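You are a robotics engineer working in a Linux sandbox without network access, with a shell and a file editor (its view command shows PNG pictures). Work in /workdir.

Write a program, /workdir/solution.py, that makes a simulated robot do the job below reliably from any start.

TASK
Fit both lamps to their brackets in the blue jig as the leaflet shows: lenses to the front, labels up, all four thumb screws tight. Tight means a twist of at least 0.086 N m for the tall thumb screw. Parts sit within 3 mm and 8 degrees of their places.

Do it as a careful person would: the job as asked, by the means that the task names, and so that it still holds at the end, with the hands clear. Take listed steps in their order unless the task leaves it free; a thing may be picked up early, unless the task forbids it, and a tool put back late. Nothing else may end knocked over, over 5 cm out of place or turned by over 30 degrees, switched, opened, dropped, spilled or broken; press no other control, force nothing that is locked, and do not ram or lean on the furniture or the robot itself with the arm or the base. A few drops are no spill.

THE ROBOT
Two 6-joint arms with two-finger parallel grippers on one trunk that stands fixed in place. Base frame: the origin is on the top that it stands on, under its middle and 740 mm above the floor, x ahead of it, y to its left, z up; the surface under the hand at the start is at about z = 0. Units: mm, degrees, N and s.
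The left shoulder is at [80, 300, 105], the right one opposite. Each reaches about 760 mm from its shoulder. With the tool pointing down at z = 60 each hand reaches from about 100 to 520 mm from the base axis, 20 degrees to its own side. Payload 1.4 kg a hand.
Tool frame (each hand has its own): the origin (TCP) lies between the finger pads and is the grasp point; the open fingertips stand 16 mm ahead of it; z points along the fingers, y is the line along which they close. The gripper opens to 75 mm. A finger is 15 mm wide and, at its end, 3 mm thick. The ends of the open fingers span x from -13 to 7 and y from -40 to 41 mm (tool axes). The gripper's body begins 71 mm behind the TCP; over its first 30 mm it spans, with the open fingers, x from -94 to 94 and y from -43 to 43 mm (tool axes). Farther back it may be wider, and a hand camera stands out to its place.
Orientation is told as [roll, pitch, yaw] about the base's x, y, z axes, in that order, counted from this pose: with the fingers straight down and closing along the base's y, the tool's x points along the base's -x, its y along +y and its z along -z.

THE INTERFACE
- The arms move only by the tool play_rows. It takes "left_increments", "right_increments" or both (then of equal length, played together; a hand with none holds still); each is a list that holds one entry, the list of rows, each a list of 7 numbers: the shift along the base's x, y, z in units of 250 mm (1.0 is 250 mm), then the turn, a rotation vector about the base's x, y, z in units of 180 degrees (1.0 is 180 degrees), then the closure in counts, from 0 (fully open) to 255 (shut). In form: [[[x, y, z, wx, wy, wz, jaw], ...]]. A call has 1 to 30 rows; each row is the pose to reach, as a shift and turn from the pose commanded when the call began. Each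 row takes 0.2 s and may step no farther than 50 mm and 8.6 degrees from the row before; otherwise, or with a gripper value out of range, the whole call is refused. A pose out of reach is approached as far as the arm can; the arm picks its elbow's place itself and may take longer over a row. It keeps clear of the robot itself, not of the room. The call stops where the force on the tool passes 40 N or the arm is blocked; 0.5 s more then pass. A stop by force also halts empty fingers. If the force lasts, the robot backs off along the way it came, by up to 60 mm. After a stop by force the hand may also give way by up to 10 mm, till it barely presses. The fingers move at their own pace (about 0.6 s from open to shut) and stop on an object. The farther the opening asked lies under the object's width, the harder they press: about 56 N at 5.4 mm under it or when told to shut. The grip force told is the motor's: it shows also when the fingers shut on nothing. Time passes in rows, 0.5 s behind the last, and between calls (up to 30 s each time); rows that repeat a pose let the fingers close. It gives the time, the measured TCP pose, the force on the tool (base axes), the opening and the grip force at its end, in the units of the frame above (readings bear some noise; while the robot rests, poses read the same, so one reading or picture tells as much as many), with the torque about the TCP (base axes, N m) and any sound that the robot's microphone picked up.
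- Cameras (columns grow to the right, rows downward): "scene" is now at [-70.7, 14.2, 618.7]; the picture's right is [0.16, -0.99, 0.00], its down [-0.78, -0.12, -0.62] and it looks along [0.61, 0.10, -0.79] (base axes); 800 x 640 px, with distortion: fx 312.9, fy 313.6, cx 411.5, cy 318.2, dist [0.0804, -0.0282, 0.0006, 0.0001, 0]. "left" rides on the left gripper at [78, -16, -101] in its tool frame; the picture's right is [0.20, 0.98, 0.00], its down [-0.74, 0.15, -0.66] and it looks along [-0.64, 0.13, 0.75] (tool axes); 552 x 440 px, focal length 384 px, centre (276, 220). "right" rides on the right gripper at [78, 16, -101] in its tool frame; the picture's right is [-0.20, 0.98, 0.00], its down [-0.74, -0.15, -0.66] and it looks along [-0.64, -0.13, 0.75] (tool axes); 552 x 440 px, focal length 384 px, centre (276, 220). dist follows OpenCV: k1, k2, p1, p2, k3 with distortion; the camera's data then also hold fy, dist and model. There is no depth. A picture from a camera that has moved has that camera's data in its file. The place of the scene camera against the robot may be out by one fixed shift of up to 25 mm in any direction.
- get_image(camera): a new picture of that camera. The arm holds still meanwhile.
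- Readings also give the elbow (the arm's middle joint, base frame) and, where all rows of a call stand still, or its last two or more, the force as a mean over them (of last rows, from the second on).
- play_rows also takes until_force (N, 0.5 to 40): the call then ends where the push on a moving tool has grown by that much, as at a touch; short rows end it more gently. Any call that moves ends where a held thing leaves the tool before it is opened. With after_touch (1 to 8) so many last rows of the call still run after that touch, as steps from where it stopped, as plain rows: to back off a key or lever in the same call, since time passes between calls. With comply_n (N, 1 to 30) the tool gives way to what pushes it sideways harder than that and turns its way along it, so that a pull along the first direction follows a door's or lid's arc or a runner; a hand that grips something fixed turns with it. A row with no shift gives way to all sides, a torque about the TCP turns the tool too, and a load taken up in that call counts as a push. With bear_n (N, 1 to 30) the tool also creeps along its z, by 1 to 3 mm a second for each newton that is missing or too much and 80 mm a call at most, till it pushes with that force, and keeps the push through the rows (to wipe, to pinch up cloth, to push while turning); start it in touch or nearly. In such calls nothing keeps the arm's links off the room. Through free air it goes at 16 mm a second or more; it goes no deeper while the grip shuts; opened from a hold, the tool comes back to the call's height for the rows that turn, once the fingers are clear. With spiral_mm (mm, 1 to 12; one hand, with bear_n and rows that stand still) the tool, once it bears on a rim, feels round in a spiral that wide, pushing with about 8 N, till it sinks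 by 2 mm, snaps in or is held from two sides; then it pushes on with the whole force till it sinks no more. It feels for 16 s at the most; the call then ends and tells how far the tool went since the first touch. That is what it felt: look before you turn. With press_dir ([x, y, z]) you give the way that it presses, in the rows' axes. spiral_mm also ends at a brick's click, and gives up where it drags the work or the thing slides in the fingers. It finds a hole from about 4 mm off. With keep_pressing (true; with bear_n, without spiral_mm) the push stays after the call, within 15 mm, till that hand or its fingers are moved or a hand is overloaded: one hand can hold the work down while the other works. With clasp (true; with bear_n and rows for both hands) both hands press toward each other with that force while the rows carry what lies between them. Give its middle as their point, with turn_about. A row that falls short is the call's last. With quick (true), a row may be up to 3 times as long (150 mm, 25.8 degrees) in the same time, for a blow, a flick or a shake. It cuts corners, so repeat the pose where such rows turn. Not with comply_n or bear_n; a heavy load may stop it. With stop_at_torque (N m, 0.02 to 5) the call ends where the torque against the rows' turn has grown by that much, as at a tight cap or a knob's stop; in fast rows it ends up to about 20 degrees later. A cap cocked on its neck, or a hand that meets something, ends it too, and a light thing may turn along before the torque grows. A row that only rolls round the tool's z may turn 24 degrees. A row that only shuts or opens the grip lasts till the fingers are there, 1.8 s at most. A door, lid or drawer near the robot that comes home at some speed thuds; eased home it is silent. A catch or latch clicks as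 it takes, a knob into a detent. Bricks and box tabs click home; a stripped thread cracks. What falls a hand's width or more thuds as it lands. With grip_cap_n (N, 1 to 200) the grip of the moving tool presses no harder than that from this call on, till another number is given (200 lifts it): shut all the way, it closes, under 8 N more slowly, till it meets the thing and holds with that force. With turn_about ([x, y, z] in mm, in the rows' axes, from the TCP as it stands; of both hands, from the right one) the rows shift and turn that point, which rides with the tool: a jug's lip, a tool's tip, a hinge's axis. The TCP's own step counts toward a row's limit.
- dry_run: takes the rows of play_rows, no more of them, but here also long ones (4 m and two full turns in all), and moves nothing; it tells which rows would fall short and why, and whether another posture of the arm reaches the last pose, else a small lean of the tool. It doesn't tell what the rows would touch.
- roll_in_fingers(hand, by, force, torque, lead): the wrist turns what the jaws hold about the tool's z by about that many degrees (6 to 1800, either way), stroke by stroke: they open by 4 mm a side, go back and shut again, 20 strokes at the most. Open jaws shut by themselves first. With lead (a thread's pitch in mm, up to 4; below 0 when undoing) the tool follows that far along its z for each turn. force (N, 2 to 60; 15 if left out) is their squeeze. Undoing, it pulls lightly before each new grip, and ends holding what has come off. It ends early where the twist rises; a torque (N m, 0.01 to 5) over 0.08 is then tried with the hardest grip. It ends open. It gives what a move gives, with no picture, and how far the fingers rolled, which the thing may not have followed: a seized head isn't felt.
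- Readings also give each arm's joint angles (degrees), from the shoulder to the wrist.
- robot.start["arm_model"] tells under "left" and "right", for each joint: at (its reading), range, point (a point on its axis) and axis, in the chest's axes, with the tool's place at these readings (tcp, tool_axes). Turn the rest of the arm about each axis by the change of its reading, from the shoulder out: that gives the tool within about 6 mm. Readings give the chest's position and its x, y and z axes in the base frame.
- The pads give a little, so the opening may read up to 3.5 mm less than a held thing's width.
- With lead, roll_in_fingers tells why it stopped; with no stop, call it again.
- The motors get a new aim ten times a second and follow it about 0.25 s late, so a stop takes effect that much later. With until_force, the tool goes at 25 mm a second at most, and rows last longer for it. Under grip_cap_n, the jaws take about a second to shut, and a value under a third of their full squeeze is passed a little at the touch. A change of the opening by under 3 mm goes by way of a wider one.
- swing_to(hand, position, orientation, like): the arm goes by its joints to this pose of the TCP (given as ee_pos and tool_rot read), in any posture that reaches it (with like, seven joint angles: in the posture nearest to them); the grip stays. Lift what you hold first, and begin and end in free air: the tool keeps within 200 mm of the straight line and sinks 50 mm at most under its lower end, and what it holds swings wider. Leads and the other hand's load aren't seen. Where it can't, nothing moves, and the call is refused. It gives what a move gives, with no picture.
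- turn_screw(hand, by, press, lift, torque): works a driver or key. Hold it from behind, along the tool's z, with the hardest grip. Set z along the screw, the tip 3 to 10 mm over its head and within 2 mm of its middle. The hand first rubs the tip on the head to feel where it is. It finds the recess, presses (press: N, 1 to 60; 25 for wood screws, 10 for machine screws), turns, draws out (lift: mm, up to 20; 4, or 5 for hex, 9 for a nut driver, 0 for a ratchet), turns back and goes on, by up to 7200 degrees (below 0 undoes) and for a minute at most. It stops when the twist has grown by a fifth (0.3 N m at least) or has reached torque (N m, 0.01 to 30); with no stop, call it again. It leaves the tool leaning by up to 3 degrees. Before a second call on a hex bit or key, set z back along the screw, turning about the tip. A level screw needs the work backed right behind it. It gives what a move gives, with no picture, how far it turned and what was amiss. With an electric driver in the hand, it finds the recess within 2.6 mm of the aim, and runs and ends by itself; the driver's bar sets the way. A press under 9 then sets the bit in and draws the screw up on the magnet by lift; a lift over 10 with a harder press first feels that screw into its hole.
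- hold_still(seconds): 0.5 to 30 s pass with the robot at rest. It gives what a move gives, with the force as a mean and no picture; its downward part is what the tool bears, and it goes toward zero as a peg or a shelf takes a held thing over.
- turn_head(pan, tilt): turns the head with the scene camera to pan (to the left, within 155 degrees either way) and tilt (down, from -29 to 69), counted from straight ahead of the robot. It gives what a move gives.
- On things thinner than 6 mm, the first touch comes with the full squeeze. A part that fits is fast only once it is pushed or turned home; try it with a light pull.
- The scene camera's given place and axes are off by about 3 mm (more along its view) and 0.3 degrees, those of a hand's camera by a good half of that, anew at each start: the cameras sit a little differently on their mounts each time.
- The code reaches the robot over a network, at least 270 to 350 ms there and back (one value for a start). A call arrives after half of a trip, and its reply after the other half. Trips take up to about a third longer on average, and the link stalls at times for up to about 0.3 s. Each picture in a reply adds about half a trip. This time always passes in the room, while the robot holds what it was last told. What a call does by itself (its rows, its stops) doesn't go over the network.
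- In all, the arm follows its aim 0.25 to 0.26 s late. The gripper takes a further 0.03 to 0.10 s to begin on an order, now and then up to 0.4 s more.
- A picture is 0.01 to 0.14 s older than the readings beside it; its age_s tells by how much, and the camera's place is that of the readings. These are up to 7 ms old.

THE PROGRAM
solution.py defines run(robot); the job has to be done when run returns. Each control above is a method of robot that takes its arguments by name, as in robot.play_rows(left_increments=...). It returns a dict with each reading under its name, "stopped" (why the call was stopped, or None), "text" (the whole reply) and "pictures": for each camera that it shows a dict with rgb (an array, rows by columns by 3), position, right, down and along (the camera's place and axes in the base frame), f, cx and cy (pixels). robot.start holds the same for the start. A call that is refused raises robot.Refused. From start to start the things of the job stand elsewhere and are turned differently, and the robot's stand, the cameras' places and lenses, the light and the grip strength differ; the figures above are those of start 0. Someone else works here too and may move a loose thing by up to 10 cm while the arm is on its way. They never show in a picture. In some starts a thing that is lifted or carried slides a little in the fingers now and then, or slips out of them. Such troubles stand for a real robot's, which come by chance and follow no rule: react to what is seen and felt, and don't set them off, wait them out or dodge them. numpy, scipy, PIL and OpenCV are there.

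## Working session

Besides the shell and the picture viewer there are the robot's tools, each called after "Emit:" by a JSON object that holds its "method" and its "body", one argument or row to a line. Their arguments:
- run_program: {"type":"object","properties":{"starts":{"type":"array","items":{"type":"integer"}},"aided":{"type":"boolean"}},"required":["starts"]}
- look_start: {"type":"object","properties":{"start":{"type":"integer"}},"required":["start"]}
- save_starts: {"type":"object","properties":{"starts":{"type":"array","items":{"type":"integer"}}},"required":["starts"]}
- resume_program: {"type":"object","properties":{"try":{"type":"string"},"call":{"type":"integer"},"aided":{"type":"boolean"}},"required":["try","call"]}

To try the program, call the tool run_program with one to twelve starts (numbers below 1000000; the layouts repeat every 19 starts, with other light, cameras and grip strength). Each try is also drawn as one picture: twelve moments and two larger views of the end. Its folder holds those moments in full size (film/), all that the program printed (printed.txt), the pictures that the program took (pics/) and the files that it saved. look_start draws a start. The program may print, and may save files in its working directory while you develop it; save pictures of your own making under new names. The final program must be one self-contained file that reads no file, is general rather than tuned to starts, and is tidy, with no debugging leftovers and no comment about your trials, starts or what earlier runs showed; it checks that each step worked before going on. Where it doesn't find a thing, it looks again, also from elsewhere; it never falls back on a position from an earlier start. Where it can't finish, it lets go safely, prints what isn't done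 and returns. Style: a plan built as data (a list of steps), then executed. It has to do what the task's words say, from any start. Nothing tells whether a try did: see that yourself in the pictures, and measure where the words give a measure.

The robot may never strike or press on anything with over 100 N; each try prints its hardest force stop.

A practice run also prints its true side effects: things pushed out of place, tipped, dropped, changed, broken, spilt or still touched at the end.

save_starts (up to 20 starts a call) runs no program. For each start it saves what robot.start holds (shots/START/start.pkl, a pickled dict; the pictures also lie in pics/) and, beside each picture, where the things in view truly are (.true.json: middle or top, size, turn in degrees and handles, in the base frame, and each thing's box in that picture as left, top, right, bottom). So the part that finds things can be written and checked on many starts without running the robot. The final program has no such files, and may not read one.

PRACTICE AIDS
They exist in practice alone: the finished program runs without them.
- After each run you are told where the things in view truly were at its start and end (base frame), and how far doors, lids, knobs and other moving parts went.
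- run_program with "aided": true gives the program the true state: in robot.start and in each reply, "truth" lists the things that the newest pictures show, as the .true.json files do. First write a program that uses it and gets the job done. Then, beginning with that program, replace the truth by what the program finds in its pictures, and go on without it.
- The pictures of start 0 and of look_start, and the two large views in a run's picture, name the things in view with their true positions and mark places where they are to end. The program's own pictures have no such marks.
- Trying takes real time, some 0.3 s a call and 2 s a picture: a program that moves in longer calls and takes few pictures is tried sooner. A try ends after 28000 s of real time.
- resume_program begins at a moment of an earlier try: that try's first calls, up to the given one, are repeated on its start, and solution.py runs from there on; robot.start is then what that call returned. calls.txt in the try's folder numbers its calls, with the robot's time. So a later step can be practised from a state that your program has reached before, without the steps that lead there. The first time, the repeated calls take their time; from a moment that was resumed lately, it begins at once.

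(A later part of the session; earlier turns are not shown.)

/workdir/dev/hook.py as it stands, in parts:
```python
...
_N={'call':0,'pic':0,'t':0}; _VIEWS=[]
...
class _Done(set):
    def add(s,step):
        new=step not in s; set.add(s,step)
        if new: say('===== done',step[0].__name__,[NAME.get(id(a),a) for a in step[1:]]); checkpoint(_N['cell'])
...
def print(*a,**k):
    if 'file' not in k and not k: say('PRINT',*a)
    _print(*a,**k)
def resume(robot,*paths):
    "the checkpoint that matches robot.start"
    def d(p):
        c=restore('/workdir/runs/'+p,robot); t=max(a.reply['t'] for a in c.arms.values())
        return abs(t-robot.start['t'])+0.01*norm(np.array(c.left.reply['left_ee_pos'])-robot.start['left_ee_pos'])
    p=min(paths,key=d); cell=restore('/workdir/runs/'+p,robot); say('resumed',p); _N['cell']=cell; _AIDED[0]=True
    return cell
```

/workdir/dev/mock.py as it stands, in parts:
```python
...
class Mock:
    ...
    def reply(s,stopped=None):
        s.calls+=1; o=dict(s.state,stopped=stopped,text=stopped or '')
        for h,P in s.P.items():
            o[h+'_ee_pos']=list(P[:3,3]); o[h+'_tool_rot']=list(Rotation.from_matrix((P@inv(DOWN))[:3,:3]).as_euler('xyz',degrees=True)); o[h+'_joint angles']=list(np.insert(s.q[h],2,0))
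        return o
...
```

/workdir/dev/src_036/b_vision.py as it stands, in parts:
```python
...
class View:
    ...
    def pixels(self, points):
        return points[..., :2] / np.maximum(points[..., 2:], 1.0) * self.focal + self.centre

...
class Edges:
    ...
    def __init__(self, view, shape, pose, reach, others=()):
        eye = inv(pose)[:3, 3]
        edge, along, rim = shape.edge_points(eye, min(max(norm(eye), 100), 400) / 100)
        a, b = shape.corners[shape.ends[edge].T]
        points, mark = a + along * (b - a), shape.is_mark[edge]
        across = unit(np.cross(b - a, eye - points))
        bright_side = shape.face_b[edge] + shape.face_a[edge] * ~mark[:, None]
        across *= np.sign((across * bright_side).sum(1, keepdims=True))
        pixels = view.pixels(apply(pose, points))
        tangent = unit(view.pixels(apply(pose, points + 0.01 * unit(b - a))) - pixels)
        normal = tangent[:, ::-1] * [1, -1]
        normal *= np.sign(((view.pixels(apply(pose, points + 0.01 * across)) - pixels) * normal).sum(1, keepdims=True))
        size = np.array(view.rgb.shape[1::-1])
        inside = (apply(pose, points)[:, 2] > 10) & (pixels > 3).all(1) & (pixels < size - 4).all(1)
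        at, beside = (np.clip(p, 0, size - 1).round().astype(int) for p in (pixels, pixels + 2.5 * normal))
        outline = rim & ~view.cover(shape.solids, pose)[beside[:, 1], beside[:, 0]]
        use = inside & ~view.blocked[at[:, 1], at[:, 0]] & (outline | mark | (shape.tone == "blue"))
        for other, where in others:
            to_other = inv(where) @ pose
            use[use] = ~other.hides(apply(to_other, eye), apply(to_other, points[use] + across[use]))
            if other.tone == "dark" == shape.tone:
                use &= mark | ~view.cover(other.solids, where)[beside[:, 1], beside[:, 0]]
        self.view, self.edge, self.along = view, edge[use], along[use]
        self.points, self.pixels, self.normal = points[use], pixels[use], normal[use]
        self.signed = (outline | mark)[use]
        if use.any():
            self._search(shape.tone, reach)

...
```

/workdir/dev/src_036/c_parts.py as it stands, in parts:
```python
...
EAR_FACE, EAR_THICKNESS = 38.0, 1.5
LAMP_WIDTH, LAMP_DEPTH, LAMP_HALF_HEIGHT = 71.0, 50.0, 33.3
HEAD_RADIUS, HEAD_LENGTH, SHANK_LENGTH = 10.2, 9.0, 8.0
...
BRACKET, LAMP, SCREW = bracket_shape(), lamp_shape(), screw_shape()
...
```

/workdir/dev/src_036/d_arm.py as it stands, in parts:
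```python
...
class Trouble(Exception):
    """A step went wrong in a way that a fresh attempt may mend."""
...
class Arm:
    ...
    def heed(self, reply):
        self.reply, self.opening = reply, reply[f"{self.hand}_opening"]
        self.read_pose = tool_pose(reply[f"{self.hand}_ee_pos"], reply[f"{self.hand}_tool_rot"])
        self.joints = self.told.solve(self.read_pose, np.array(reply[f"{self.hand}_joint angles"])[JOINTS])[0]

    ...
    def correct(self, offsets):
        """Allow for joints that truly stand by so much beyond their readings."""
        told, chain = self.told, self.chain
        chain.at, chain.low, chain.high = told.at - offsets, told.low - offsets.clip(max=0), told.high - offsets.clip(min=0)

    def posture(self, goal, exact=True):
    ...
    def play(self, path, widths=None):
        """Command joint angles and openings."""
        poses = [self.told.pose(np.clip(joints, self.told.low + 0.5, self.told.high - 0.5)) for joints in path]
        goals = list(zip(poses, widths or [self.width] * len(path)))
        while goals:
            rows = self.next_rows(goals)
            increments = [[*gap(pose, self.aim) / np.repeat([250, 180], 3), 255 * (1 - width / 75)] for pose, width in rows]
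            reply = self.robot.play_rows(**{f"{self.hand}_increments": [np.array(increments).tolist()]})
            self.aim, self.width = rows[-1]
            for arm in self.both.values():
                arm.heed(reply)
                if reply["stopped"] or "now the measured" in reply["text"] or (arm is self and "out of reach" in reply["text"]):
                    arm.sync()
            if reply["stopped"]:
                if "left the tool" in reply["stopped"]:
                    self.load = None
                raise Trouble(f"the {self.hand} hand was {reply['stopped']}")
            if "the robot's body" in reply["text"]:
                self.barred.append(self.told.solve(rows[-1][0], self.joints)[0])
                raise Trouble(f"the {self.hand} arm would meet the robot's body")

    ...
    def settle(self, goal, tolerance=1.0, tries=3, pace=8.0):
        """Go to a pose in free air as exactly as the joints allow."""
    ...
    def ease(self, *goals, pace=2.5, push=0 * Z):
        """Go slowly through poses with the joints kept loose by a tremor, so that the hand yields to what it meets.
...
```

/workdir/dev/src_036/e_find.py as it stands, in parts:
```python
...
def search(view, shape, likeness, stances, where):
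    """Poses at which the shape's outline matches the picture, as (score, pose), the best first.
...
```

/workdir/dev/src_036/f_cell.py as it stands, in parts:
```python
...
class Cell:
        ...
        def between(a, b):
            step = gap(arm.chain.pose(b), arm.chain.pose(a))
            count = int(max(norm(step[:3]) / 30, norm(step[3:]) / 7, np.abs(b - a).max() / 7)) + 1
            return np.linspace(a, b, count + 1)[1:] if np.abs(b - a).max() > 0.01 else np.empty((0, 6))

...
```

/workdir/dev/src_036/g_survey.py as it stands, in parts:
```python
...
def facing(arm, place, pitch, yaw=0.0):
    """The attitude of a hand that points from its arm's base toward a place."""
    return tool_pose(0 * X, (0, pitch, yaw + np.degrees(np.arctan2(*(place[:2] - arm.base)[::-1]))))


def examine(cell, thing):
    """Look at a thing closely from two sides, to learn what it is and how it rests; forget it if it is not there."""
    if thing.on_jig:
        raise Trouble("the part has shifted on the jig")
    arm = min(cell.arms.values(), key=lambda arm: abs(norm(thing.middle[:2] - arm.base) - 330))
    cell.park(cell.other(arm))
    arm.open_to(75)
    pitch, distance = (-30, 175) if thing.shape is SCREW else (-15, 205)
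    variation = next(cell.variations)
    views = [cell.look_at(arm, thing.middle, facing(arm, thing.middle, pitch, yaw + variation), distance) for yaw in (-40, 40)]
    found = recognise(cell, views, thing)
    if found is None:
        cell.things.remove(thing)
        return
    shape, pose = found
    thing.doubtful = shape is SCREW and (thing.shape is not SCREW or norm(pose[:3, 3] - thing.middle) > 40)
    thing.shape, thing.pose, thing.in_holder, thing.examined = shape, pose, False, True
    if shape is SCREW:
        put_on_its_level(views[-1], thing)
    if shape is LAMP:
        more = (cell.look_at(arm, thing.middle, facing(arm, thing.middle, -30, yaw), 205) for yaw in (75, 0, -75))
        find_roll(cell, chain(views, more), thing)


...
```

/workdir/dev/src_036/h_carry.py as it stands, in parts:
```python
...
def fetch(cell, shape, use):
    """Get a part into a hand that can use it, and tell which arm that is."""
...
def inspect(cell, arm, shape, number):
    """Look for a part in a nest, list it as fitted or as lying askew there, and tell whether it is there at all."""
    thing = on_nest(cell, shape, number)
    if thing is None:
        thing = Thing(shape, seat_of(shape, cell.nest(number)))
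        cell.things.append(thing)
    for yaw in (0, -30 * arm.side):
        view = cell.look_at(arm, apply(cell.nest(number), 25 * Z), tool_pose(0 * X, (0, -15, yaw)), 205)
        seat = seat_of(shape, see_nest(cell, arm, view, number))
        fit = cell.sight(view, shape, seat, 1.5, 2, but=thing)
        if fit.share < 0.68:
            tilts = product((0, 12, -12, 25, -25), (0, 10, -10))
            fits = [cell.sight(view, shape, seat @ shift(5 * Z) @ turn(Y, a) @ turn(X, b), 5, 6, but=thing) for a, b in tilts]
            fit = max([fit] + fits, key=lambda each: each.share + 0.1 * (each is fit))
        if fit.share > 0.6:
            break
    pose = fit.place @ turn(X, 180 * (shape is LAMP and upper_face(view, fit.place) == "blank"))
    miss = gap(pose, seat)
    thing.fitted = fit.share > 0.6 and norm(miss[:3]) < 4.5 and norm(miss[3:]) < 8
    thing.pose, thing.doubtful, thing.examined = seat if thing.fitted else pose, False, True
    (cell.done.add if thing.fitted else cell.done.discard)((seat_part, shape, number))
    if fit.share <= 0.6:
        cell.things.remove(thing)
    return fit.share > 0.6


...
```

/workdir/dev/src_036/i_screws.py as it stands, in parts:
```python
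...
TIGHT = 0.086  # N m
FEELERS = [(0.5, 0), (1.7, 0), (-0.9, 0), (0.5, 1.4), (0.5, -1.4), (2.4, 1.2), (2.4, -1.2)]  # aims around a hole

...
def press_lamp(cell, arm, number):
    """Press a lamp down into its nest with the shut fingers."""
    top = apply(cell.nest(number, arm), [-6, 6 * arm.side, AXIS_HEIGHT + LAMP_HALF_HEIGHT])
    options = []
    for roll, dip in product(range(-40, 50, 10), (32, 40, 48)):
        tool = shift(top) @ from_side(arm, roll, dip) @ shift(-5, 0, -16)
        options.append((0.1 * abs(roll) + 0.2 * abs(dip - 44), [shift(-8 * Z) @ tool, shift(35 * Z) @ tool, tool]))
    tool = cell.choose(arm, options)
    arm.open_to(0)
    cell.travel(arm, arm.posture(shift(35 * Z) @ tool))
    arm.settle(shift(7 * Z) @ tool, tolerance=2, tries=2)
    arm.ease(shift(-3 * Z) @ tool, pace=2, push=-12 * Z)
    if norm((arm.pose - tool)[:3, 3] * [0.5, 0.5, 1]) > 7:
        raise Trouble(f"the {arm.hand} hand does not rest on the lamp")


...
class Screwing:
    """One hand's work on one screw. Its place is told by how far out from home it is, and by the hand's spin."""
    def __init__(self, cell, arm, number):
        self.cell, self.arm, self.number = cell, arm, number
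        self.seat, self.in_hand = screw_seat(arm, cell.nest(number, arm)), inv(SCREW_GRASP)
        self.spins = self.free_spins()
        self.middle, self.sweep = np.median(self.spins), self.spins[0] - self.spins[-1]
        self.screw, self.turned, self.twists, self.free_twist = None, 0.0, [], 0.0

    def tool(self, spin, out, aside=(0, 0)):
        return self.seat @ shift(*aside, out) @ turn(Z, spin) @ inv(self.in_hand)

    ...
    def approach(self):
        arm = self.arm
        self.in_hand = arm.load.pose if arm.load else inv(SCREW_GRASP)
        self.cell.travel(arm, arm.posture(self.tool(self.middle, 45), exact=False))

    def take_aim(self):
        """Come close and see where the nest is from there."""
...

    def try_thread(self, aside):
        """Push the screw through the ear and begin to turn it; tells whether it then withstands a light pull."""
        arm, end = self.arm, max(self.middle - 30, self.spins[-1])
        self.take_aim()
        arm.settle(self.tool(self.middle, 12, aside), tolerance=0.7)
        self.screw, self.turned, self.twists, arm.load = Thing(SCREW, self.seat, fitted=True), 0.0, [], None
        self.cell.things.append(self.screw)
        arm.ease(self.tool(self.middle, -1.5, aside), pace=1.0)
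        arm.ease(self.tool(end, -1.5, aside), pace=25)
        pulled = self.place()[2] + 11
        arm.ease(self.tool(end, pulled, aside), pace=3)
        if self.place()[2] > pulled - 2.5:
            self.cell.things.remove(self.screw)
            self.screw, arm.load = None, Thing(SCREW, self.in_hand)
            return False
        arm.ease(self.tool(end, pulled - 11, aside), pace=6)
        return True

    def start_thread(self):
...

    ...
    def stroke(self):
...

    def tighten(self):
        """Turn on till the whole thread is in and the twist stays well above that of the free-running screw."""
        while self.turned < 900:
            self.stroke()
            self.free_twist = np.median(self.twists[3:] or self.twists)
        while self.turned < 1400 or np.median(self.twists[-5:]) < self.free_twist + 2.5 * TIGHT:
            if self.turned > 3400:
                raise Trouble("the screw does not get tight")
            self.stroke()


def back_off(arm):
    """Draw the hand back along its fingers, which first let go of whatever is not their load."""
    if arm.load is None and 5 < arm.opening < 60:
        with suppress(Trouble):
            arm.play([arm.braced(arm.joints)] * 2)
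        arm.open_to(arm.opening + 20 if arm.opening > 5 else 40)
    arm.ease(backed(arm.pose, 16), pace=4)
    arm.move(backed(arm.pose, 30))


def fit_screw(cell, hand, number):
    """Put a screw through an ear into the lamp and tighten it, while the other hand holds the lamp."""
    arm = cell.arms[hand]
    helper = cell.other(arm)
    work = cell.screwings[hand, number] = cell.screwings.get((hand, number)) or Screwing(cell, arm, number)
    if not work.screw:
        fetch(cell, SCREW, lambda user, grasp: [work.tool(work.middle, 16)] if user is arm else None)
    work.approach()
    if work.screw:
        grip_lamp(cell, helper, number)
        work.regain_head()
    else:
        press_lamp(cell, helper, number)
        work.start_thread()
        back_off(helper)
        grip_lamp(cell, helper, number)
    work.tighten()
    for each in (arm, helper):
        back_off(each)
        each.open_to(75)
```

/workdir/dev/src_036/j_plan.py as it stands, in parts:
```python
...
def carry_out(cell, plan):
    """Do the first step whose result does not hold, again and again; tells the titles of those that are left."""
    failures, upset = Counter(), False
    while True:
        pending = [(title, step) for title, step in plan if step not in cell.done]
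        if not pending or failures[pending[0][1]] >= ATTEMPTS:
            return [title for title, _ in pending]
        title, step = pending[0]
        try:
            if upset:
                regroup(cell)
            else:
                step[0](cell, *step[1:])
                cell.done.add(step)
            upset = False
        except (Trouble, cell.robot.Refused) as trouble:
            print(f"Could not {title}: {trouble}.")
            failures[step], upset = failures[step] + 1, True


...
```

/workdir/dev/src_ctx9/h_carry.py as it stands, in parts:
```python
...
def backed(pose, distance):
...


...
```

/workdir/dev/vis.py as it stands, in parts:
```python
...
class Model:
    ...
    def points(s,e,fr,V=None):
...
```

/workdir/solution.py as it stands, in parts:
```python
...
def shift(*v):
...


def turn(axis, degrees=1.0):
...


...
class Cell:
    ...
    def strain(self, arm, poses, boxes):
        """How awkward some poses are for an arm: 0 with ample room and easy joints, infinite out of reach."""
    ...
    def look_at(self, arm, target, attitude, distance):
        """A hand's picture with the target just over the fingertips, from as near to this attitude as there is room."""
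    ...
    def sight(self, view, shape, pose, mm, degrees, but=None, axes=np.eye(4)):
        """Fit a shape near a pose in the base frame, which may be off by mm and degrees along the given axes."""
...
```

```bash
cd /workdir; python3 - <<'EOF'
from dev.ed import *
f='src/i_screws.py'
sub(f,"FEELERS = [(0.5, 0), (1.7, 0), (-0.9, 0), (0.5, 1.4), (0.5, -1.4), (2.4, 1.2), (2.4, -1.2)]  # aims around a hole",
"FEELERS = np.array([(0.5, 0), (-1, 0), (1.5, -1.5), (1.5, 1.5), (-1, -1.5), (-1, 1.5)])  # aims around a hole: up, across")
sub(f,"push=-12 * Z","push=-10 * Z")
sub(f,'''    def try_thread(self, aside):
        """Push the screw through the ear and begin to turn it; tells whether it then withstands a light pull."""
        arm, end = self.arm, max(self.middle - 30, self.spins[-1])
        self.take_aim()
        arm.settle(self.tool(self.middle, 12, aside), tolerance=0.7)
''','''    def weave(self, aside):
        """Poses that lead the tip down the ear from above its hole, swaying from side to side so that it drops in."""
        sways = np.interp(np.arange(73) % 12, [0, 3, 9, 12], [0, 2.6, -2.6, 0])
        return [self.tool(self.middle, out, aside + [up, sway])
                for (out, up), sway in zip(np.linspace((12.7, 5), (2.5, 0.5), len(sways)), sways)]

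    def try_thread(self, aside):
        """Feel the screw through the ear and begin to turn it; tells whether it then withstands a light pull."""
        arm, end = self.arm, max(self.middle - 30, self.spins[-1])
        self.take_aim()
        weave = self.weave(aside)
        arm.settle(weave[0], tolerance=1.2, tries=2)
''')
sub(f,"        arm.ease(self.tool(self.middle, -1.5, aside), pace=1.0)\n","        arm.ease(*weave, self.tool(self.middle, -1.5, aside), pace=1.0)\n")
between(f,"    def tighten(self):","def back_off",'''    def tightness(self):
        """By how much the twist of the last strokes lies above that of the free-running screw."""
        return np.median(self.twists[-5:]) - self.free_twist

    def tighten(self):
        """Turn on till the whole thread is in and the twist stays well above what counts as tight."""
        while self.turned < 900:
            self.stroke()
            self.free_twist = np.median(self.twists[3:] or self.twists)
        while self.turned < 1400 or self.tightness() < 2.5 * TIGHT:
            if self.turned > 3400:
                raise Trouble("the screw does not get tight")
            self.stroke()


''')
sub(f,'''    work.tighten()
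''','''    work.tighten()
    print(f"A {hand} screw is tight: {work.tightness():.2f} N m after {work.turned / 360:.1f} turns.")
''')
sub('src/c_parts.py',"LAMP_WIDTH, LAMP_DEPTH, LAMP_HALF_HEIGHT = 71.0, 50.0, 33.3","LAMP_DEPTH, LAMP_HALF_HEIGHT = 50.0, 33.3")
sub('src/d_arm.py','''        told, chain = self.told, self.chain
        chain.at, chain.low, chain.high = told.at - offsets, told.low - offsets.clip(max=0), told.high - offsets.clip(min=0)
''','''        self.chain.at = self.told.at - offsets
        self.chain.low, self.chain.high = self.told.low - offsets.clip(max=0), self.told.high - offsets.clip(min=0)
''')
sub('src/j_plan.py',"except (Trouble, cell.robot.Refused) as trouble:","except (Trouble, ValueError, cell.robot.Refused) as trouble:")
EOF
cat src/[a-z]_*.py > /tmp/all.py; python3 - <<'EOF'
import ast,re,collections
s=open('/tmp/all.py').read(); t=ast.parse(s)
used=collections.Counter(re.findall(r'[A-Za-z_]\w*',s))
names=set()
for n in ast.walk(t):
    if isinstance(n,(ast.FunctionDef,ast.ClassDef)): names.add(n.name)
    if isinstance(n,ast.Name) and isinstance(n.ctx,ast.Store): names.add(n.id)
    if isinstance(n,ast.Attribute) and isinstance(n.ctx,ast.Store): names.add(n.attr)
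    if isinstance(n,ast.arg): names.add(n.arg)
    if isinstance(n,ast.alias): names.add(n.asname or n.name)
print('once:',[n for n in names if used[n]<2])
loads=collections.Counter(n.attr for n in ast.walk(t) if isinstance(n,ast.Attribute) and isinstance(n.ctx,ast.Load))
print('attr never read:',{n.attr for n in ast.walk(t) if isinstance(n,ast.Attribute) and isinstance(n.ctx,ast.Store) and not loads[n.attr]})
for f in ast.walk(t):
    if isinstance(f,ast.FunctionDef):
        ld={n.id for n in ast.walk(f) if isinstance(n,ast.Name) and isinstance(n.ctx,ast.Load)}
        st={n.id for n in ast.walk(f) if isinstance(n,ast.Name) and isinstance(n.ctx,ast.Store)}|{a.arg for a in f.args.args}
        u=st-ld-{'_','self'}
        if u: print(f.name,u)
print([ (i+1,len(l)) for i,l in enumerate(s.split('\n')) if len(l)>125])
print([l for l in s.split('\n') if re.search(r'#.*\b(start \d|run \d|trial|debug|earlier)',l)])
EOF
cat > dev/x22.py <<'EOF'
def main(robot):
    _N['cap']=1e9
    cell=resume(robot,'036_start148/ck/0509.pkl')
    arm=cell.right; w=cell.screwings['right',0]=Screwing(cell,arm,0)
    fetch(cell,SCREW,lambda user,grasp:[w.tool(w.middle,16)] if user is arm else None)
    w.approach(); press_lamp(cell,cell.left,0); w.start_thread()
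EOF
cd dev; OMP_NUM_THREADS=1 timeout 400 python3 mock.py "[0]"; cd ..; dev/mk.sh x22.py
```

```text
once: ['run', 'sweep']
attr never read: {'sweep', 'along', 'edge'}
[(565, 128), (1166, 127), (1373, 126), (1608, 126), (1730, 126)]
[]
A left screw is tight: 0.30 N m after 5.3 turns.
    screw 12 n24 0.8s  take l* (237,-218) tilt0 lean30 c10
A left screw is tight: 0.30 N m after 5.3 turns.
A right screw is tight: 0.30 N m after 5.3 turns.
A right screw is tight: 0.30 N m after 5.3 turns.
0 calls 461 rows 6333 18s
2160 solution.py
```

```bash
cd /workdir; python3 - <<'EOF'
from dev.ed import *
sub('src/i_screws.py',"        self.middle, self.sweep = np.median(self.spins), self.spins[0] - self.spins[-1]\n","        self.middle = np.median(self.spins)\n")
sub('src/b_vision.py','''        self.view, self.edge, self.along = view, edge[use], along[use]
        self.points, self.pixels, self.normal = points[use], pixels[use], normal[use]
        self.signed = (outline | mark)[use]
''','''        self.points, self.pixels, self.normal = points[use], pixels[use], normal[use]
        self.view, self.signed = view, (outline | mark)[use]
''')
EOF
cat src/[a-z]_*.py | awk 'length>125{print NR": "$0}'; grep -n "\.sweep\|\.along\|\.edge\b" src/*.py dev/hook.py; dev/mk.sh x22.py
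```

```text
564:                 if reply["stopped"] or "now the measured" in reply["text"] or (arm is self and "out of reach" in reply["text"]):
1165:     views = [cell.look_at(arm, thing.middle, facing(arm, thing.middle, pitch, yaw + variation), distance) for yaw in (-40, 40)]
1372:             cost += self.cell.strain(arm, [tool, backed(tool, 45), shift(45 * Z) @ tool], self.boxes) if cost < 60 else np.inf
1607:             fits = [cell.sight(view, shape, seat @ shift(5 * Z) @ turn(Y, a) @ turn(X, b), 5, 6, but=thing) for a, b in tilts]
1729:         return max((spins[k:k + 12] for k in range(max(len(spins) - 11, 1))), key=lambda stroke: min(map(merits.get, stroke)))
2159 solution.py
```

Emit:
{"method": "resume_program", "body": {
  "try": "036_start148",
  "call": 509,
  "aided": true
}}

```text
start 148: the program ran to its end; ended at 1924 s after 57 calls; force stops 0; side effects: wb lamp1 is still touched; wb screw1l is still touched; picture: runs/039_start148/film.png
truly, at the start (base frame, mm): steel lamp bracket middle [209.0, 250.0, 28.0], turned 12.0 degrees; taped spot lamp middle [411.0, 252.0, 33.0], turned -112.0 degrees; steel lamp bracket middle [210.0, 357.0, 28.0], turned -70.0 degrees; taped spot lamp middle [383.0, 371.0, 33.0], turned -100.0 degrees; tall thumb screw middle [192.0, -130.0, 17.0], turned -69.0 degrees; tall thumb screw middle [174.0, -83.0, 17.0], turned -69.0 degrees; tall thumb screw middle [156.0, -37.0, 17.0], turned -69.0 degrees; tall thumb screw middle [292.0, -52.0, 9.0], turned 151.0 degrees; leaflet middle [605.0, 124.0, 133.0], turned -95.0 degrees; screw holder middle [165.0, -60.0, 8.0], turned -69.0 degrees
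truly, at the end (base frame, mm): steel lamp bracket middle [435.0, 70.0, 91.0], turned 90.0 degrees; taped spot lamp middle [441.0, 71.0, 108.0], turned -90.0 degrees; steel lamp bracket middle [299.0, 70.0, 90.0], turned -90.0 degrees; taped spot lamp middle [305.0, 71.0, 108.0], turned -90.0 degrees; tall thumb screw middle [435.0, 32.0, 108.0], turned 0.0 degrees; tall thumb screw middle [435.0, 109.0, 108.0], turned 180.0 degrees; tall thumb screw middle [299.0, 29.0, 108.0], turned -180.0 degrees; tall thumb screw middle [299.0, 109.0, 108.0], turned -180.0 degrees; screw holder middle [165.0, -60.0, 8.0], turned -69.0 degrees; leaflet middle [605.0, 124.0, 133.0], turned -95.0 degrees
```

```bash
cd /workdir; grep -E "THREAD|PICKED|HELD|ease|STOP|STROKE|Error" runs/039_start148/log.txt | cut -c1-260
```

```text
[521 1735s]   ease right [ 0.32  0.03 -2.99 -0.28  0.29  0.01] 
[524 1736s] PICKED right True [ 0.6  -0.1   0.34] 19.4 [152.79 -38.17  58.46] lean 0 [('screw', [156.0, -36.0, 51.0], -68.0, 0)]
[529 1762s]   ease left [ 0.64 -0.53  3.   -0.39  0.06 -0.  ] [ -0.  -0. -10.]
[529 1762s] HELD [-6.19 11.63 94.05] [1.4, 0.2, 11.4]
[540 1816s]   ease right [ -1.29  -9.41 -11.18  -2.34   1.86  -1.31] 
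[541 1820s]   ease right [-2.03 -9.81 -9.68 -2.66  1.9  -1.22] 
[542 1825s]   ease right [ 0.5   0.73 -3.28 -0.34  0.43  0.03] 
[543 1825s] THREAD False [0.5 0. ] [-2.86 -0.49 18.83] [('bracket', [299.0, 70.0, 90.0], -90.0, 0), ('lamp', [305.0, 71.0, 108.0], -90.0, 90), ('screw', [299.0, 15.0, 106.0], 0.0, 91), ('screw', [299.0, 109.0, 108.0], -180.0, 90)]
[554 1880s]   ease right [ 0.39 -4.6   0.65 -0.43  0.73 -0.56] 
[555 1884s]   ease right [-1.15 -4.78  0.14 -0.51  0.93 -0.41] 
[556 1888s]   ease right [ 1.5   8.01 -0.39  0.48 -0.86  0.35] 
[557 1891s]   ease right [-0.53 -0.9   0.05 -0.17  0.37  0.1 ] 
[558 1891s] THREAD True [-1.  0.] [-0.98  0.59  4.18] [('bracket', [299.0, 70.0, 90.0], -90.0, 0), ('lamp', [305.0, 70.0, 108.0], -90.0, 90), ('screw', [299.0, 29.0, 108.0], 0.0, 90), ('screw', [299.0, 108.0, 108.0], -180.0, 90)]
[560 1900s] STROKE r 0 82 out 2.5 [-0.98 -1.08  0.78] spin -29 twist 0.140 19.6 lag [-0.36  0.97 -0.69  0.76 -1.02  1.33] helper [-6.18 12.14 94.23] hT [-0.03, -0.01, 0.02] 
[562 1909s] STROKE r 0 164 out 2.3 [-0.39 -1.32  1.48] spin -30 twist 0.172 19.4 lag [-0.22  1.11 -0.76  0.71 -1.01  1.06] helper [-6.28 12.33 94.23] hT [-0.06, -0.05, -0.01] 
[566 1924s] STROKE r 0 246 out 2.2 [-0.78 -1.17  1.98] spin -30 twist 0.159 19.4 lag [-0.27  1.35 -1.31  0.95 -1.16  1.04] helper [-6.28 12.33 94.23] hT [-0.07, 0.01, -0.02] 
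```

```bash
cd /workdir; python3 - <<'EOF'
from dev.ed import *
sub('src/i_screws.py',"[(0.5, 0), (-1, 0), (1.5, -1.5), (1.5, 1.5), (-1, -1.5), (-1, 1.5)]","[(0.5, 0), (-0.5, -1.3), (-0.5, 1.3), (-1.5, 0), (1.5, -2), (1.5, 2)]")
sub('src/d_arm.py','''            for arm in self.both.values():
                arm.heed(reply)
                if reply["stopped"] or "now the measured" in reply["text"] or (arm is self and "out of reach" in reply["text"]):
''','''            aims_lost = reply["stopped"] or "now the measured" in reply["text"]
            for arm in self.both.values():
                arm.heed(reply)
                if aims_lost or (arm is self and "out of reach" in reply["text"]):
''')
sub('src/g_survey.py','''    variation = next(cell.variations)
    views = [cell.look_at(arm, thing.middle, facing(arm, thing.middle, pitch, yaw + variation), distance) for yaw in (-40, 40)]
''','''    yaws = np.array([-40, 40]) + next(cell.variations)
    views = [cell.look_at(arm, thing.middle, facing(arm, thing.middle, pitch, yaw), distance) for yaw in yaws]
''')
sub('src/h_carry.py','''            cost += self.cell.strain(arm, [tool, backed(tool, 45), shift(45 * Z) @ tool], self.boxes) if cost < 60 else np.inf
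            self.costs[entry] += cost
''','''            poses = [tool, backed(tool, 45), shift(45 * Z) @ tool]
            self.costs[entry] += cost + self.cell.strain(arm, poses, self.boxes) if cost < 60 else np.inf
''')
sub('src/h_carry.py','''            tilts = product((0, 12, -12, 25, -25), (0, 10, -10))
            fits = [cell.sight(view, shape, seat @ shift(5 * Z) @ turn(Y, a) @ turn(X, b), 5, 6, but=thing) for a, b in tilts]
''','''            tilts = [turn(Y, a) @ turn(X, b) for a, b in product((0, 12, -12, 25, -25), (0, 10, -10))]
            fits = [cell.sight(view, shape, seat @ shift(5 * Z) @ tilt, 5, 6, but=thing) for tilt in tilts]
''')
sub('src/i_screws.py','''        return max((spins[k:k + 12] for k in range(max(len(spins) - 11, 1))), key=lambda stroke: min(map(merits.get, stroke)))
''','''        strokes = [spins[k:k + 12] for k in range(max(len(spins) - 11, 1))]
        return max(strokes, key=lambda stroke: min(map(merits.get, stroke)))
''')
EOF
cd dev; OMP_NUM_THREADS=1 timeout 500 python3 mock.py "[0,9]" 2>&1 | tail -20; cd ..
cat src/[a-z]_*.py > solution.py; python3 -c "
import importlib.util as u; s=u.spec_from_file_location('s','solution.py'); m=u.module_from_spec(s); s.loader.exec_module(m); print(len(m.PLAN))"; awk 'length>125' solution.py | wc -l; grep -nE "open\(|pickle|truth|dev/" solution.py; rm -rf dev/src_040; cp -r src dev/src_040; cp solution.py dev/solution_040.py; rm -rf __pycache__
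```

```text
A left screw is tight: 0.30 N m after 5.3 turns.
    screw 12 n24 1.0s  take l* (237,-218) tilt0 lean30 c10
A left screw is tight: 0.30 N m after 5.3 turns.
A right screw is tight: 0.30 N m after 5.3 turns.
A right screw is tight: 0.30 N m after 5.3 turns.
0 calls 461 rows 6333 20s
    screw 34 n905 26.9s  take r* (268,-229) tilt0 lean30 c7 put r* (240,100) tilt0 lean30 c24 take l* (240,100) tilt0 lean30 c2
A left screw is tight: 0.30 N m after 5.3 turns.
    screw 33 n905 21.1s  take r* (281,-277) tilt0 lean30 c6 put r* (240,100) tilt0 lean30 c24 take l* (240,100) tilt0 lean30 c2
A left screw is tight: 0.30 N m after 5.3 turns.
A right screw is tight: 0.30 N m after 5.3 turns.
    screw 25 n24 0.3s  take r* (366,-103) tilt0 lean30 c23
A right screw is tight: 0.30 N m after 5.3 turns.
9 calls 498 rows 6695 70s
12
0
```

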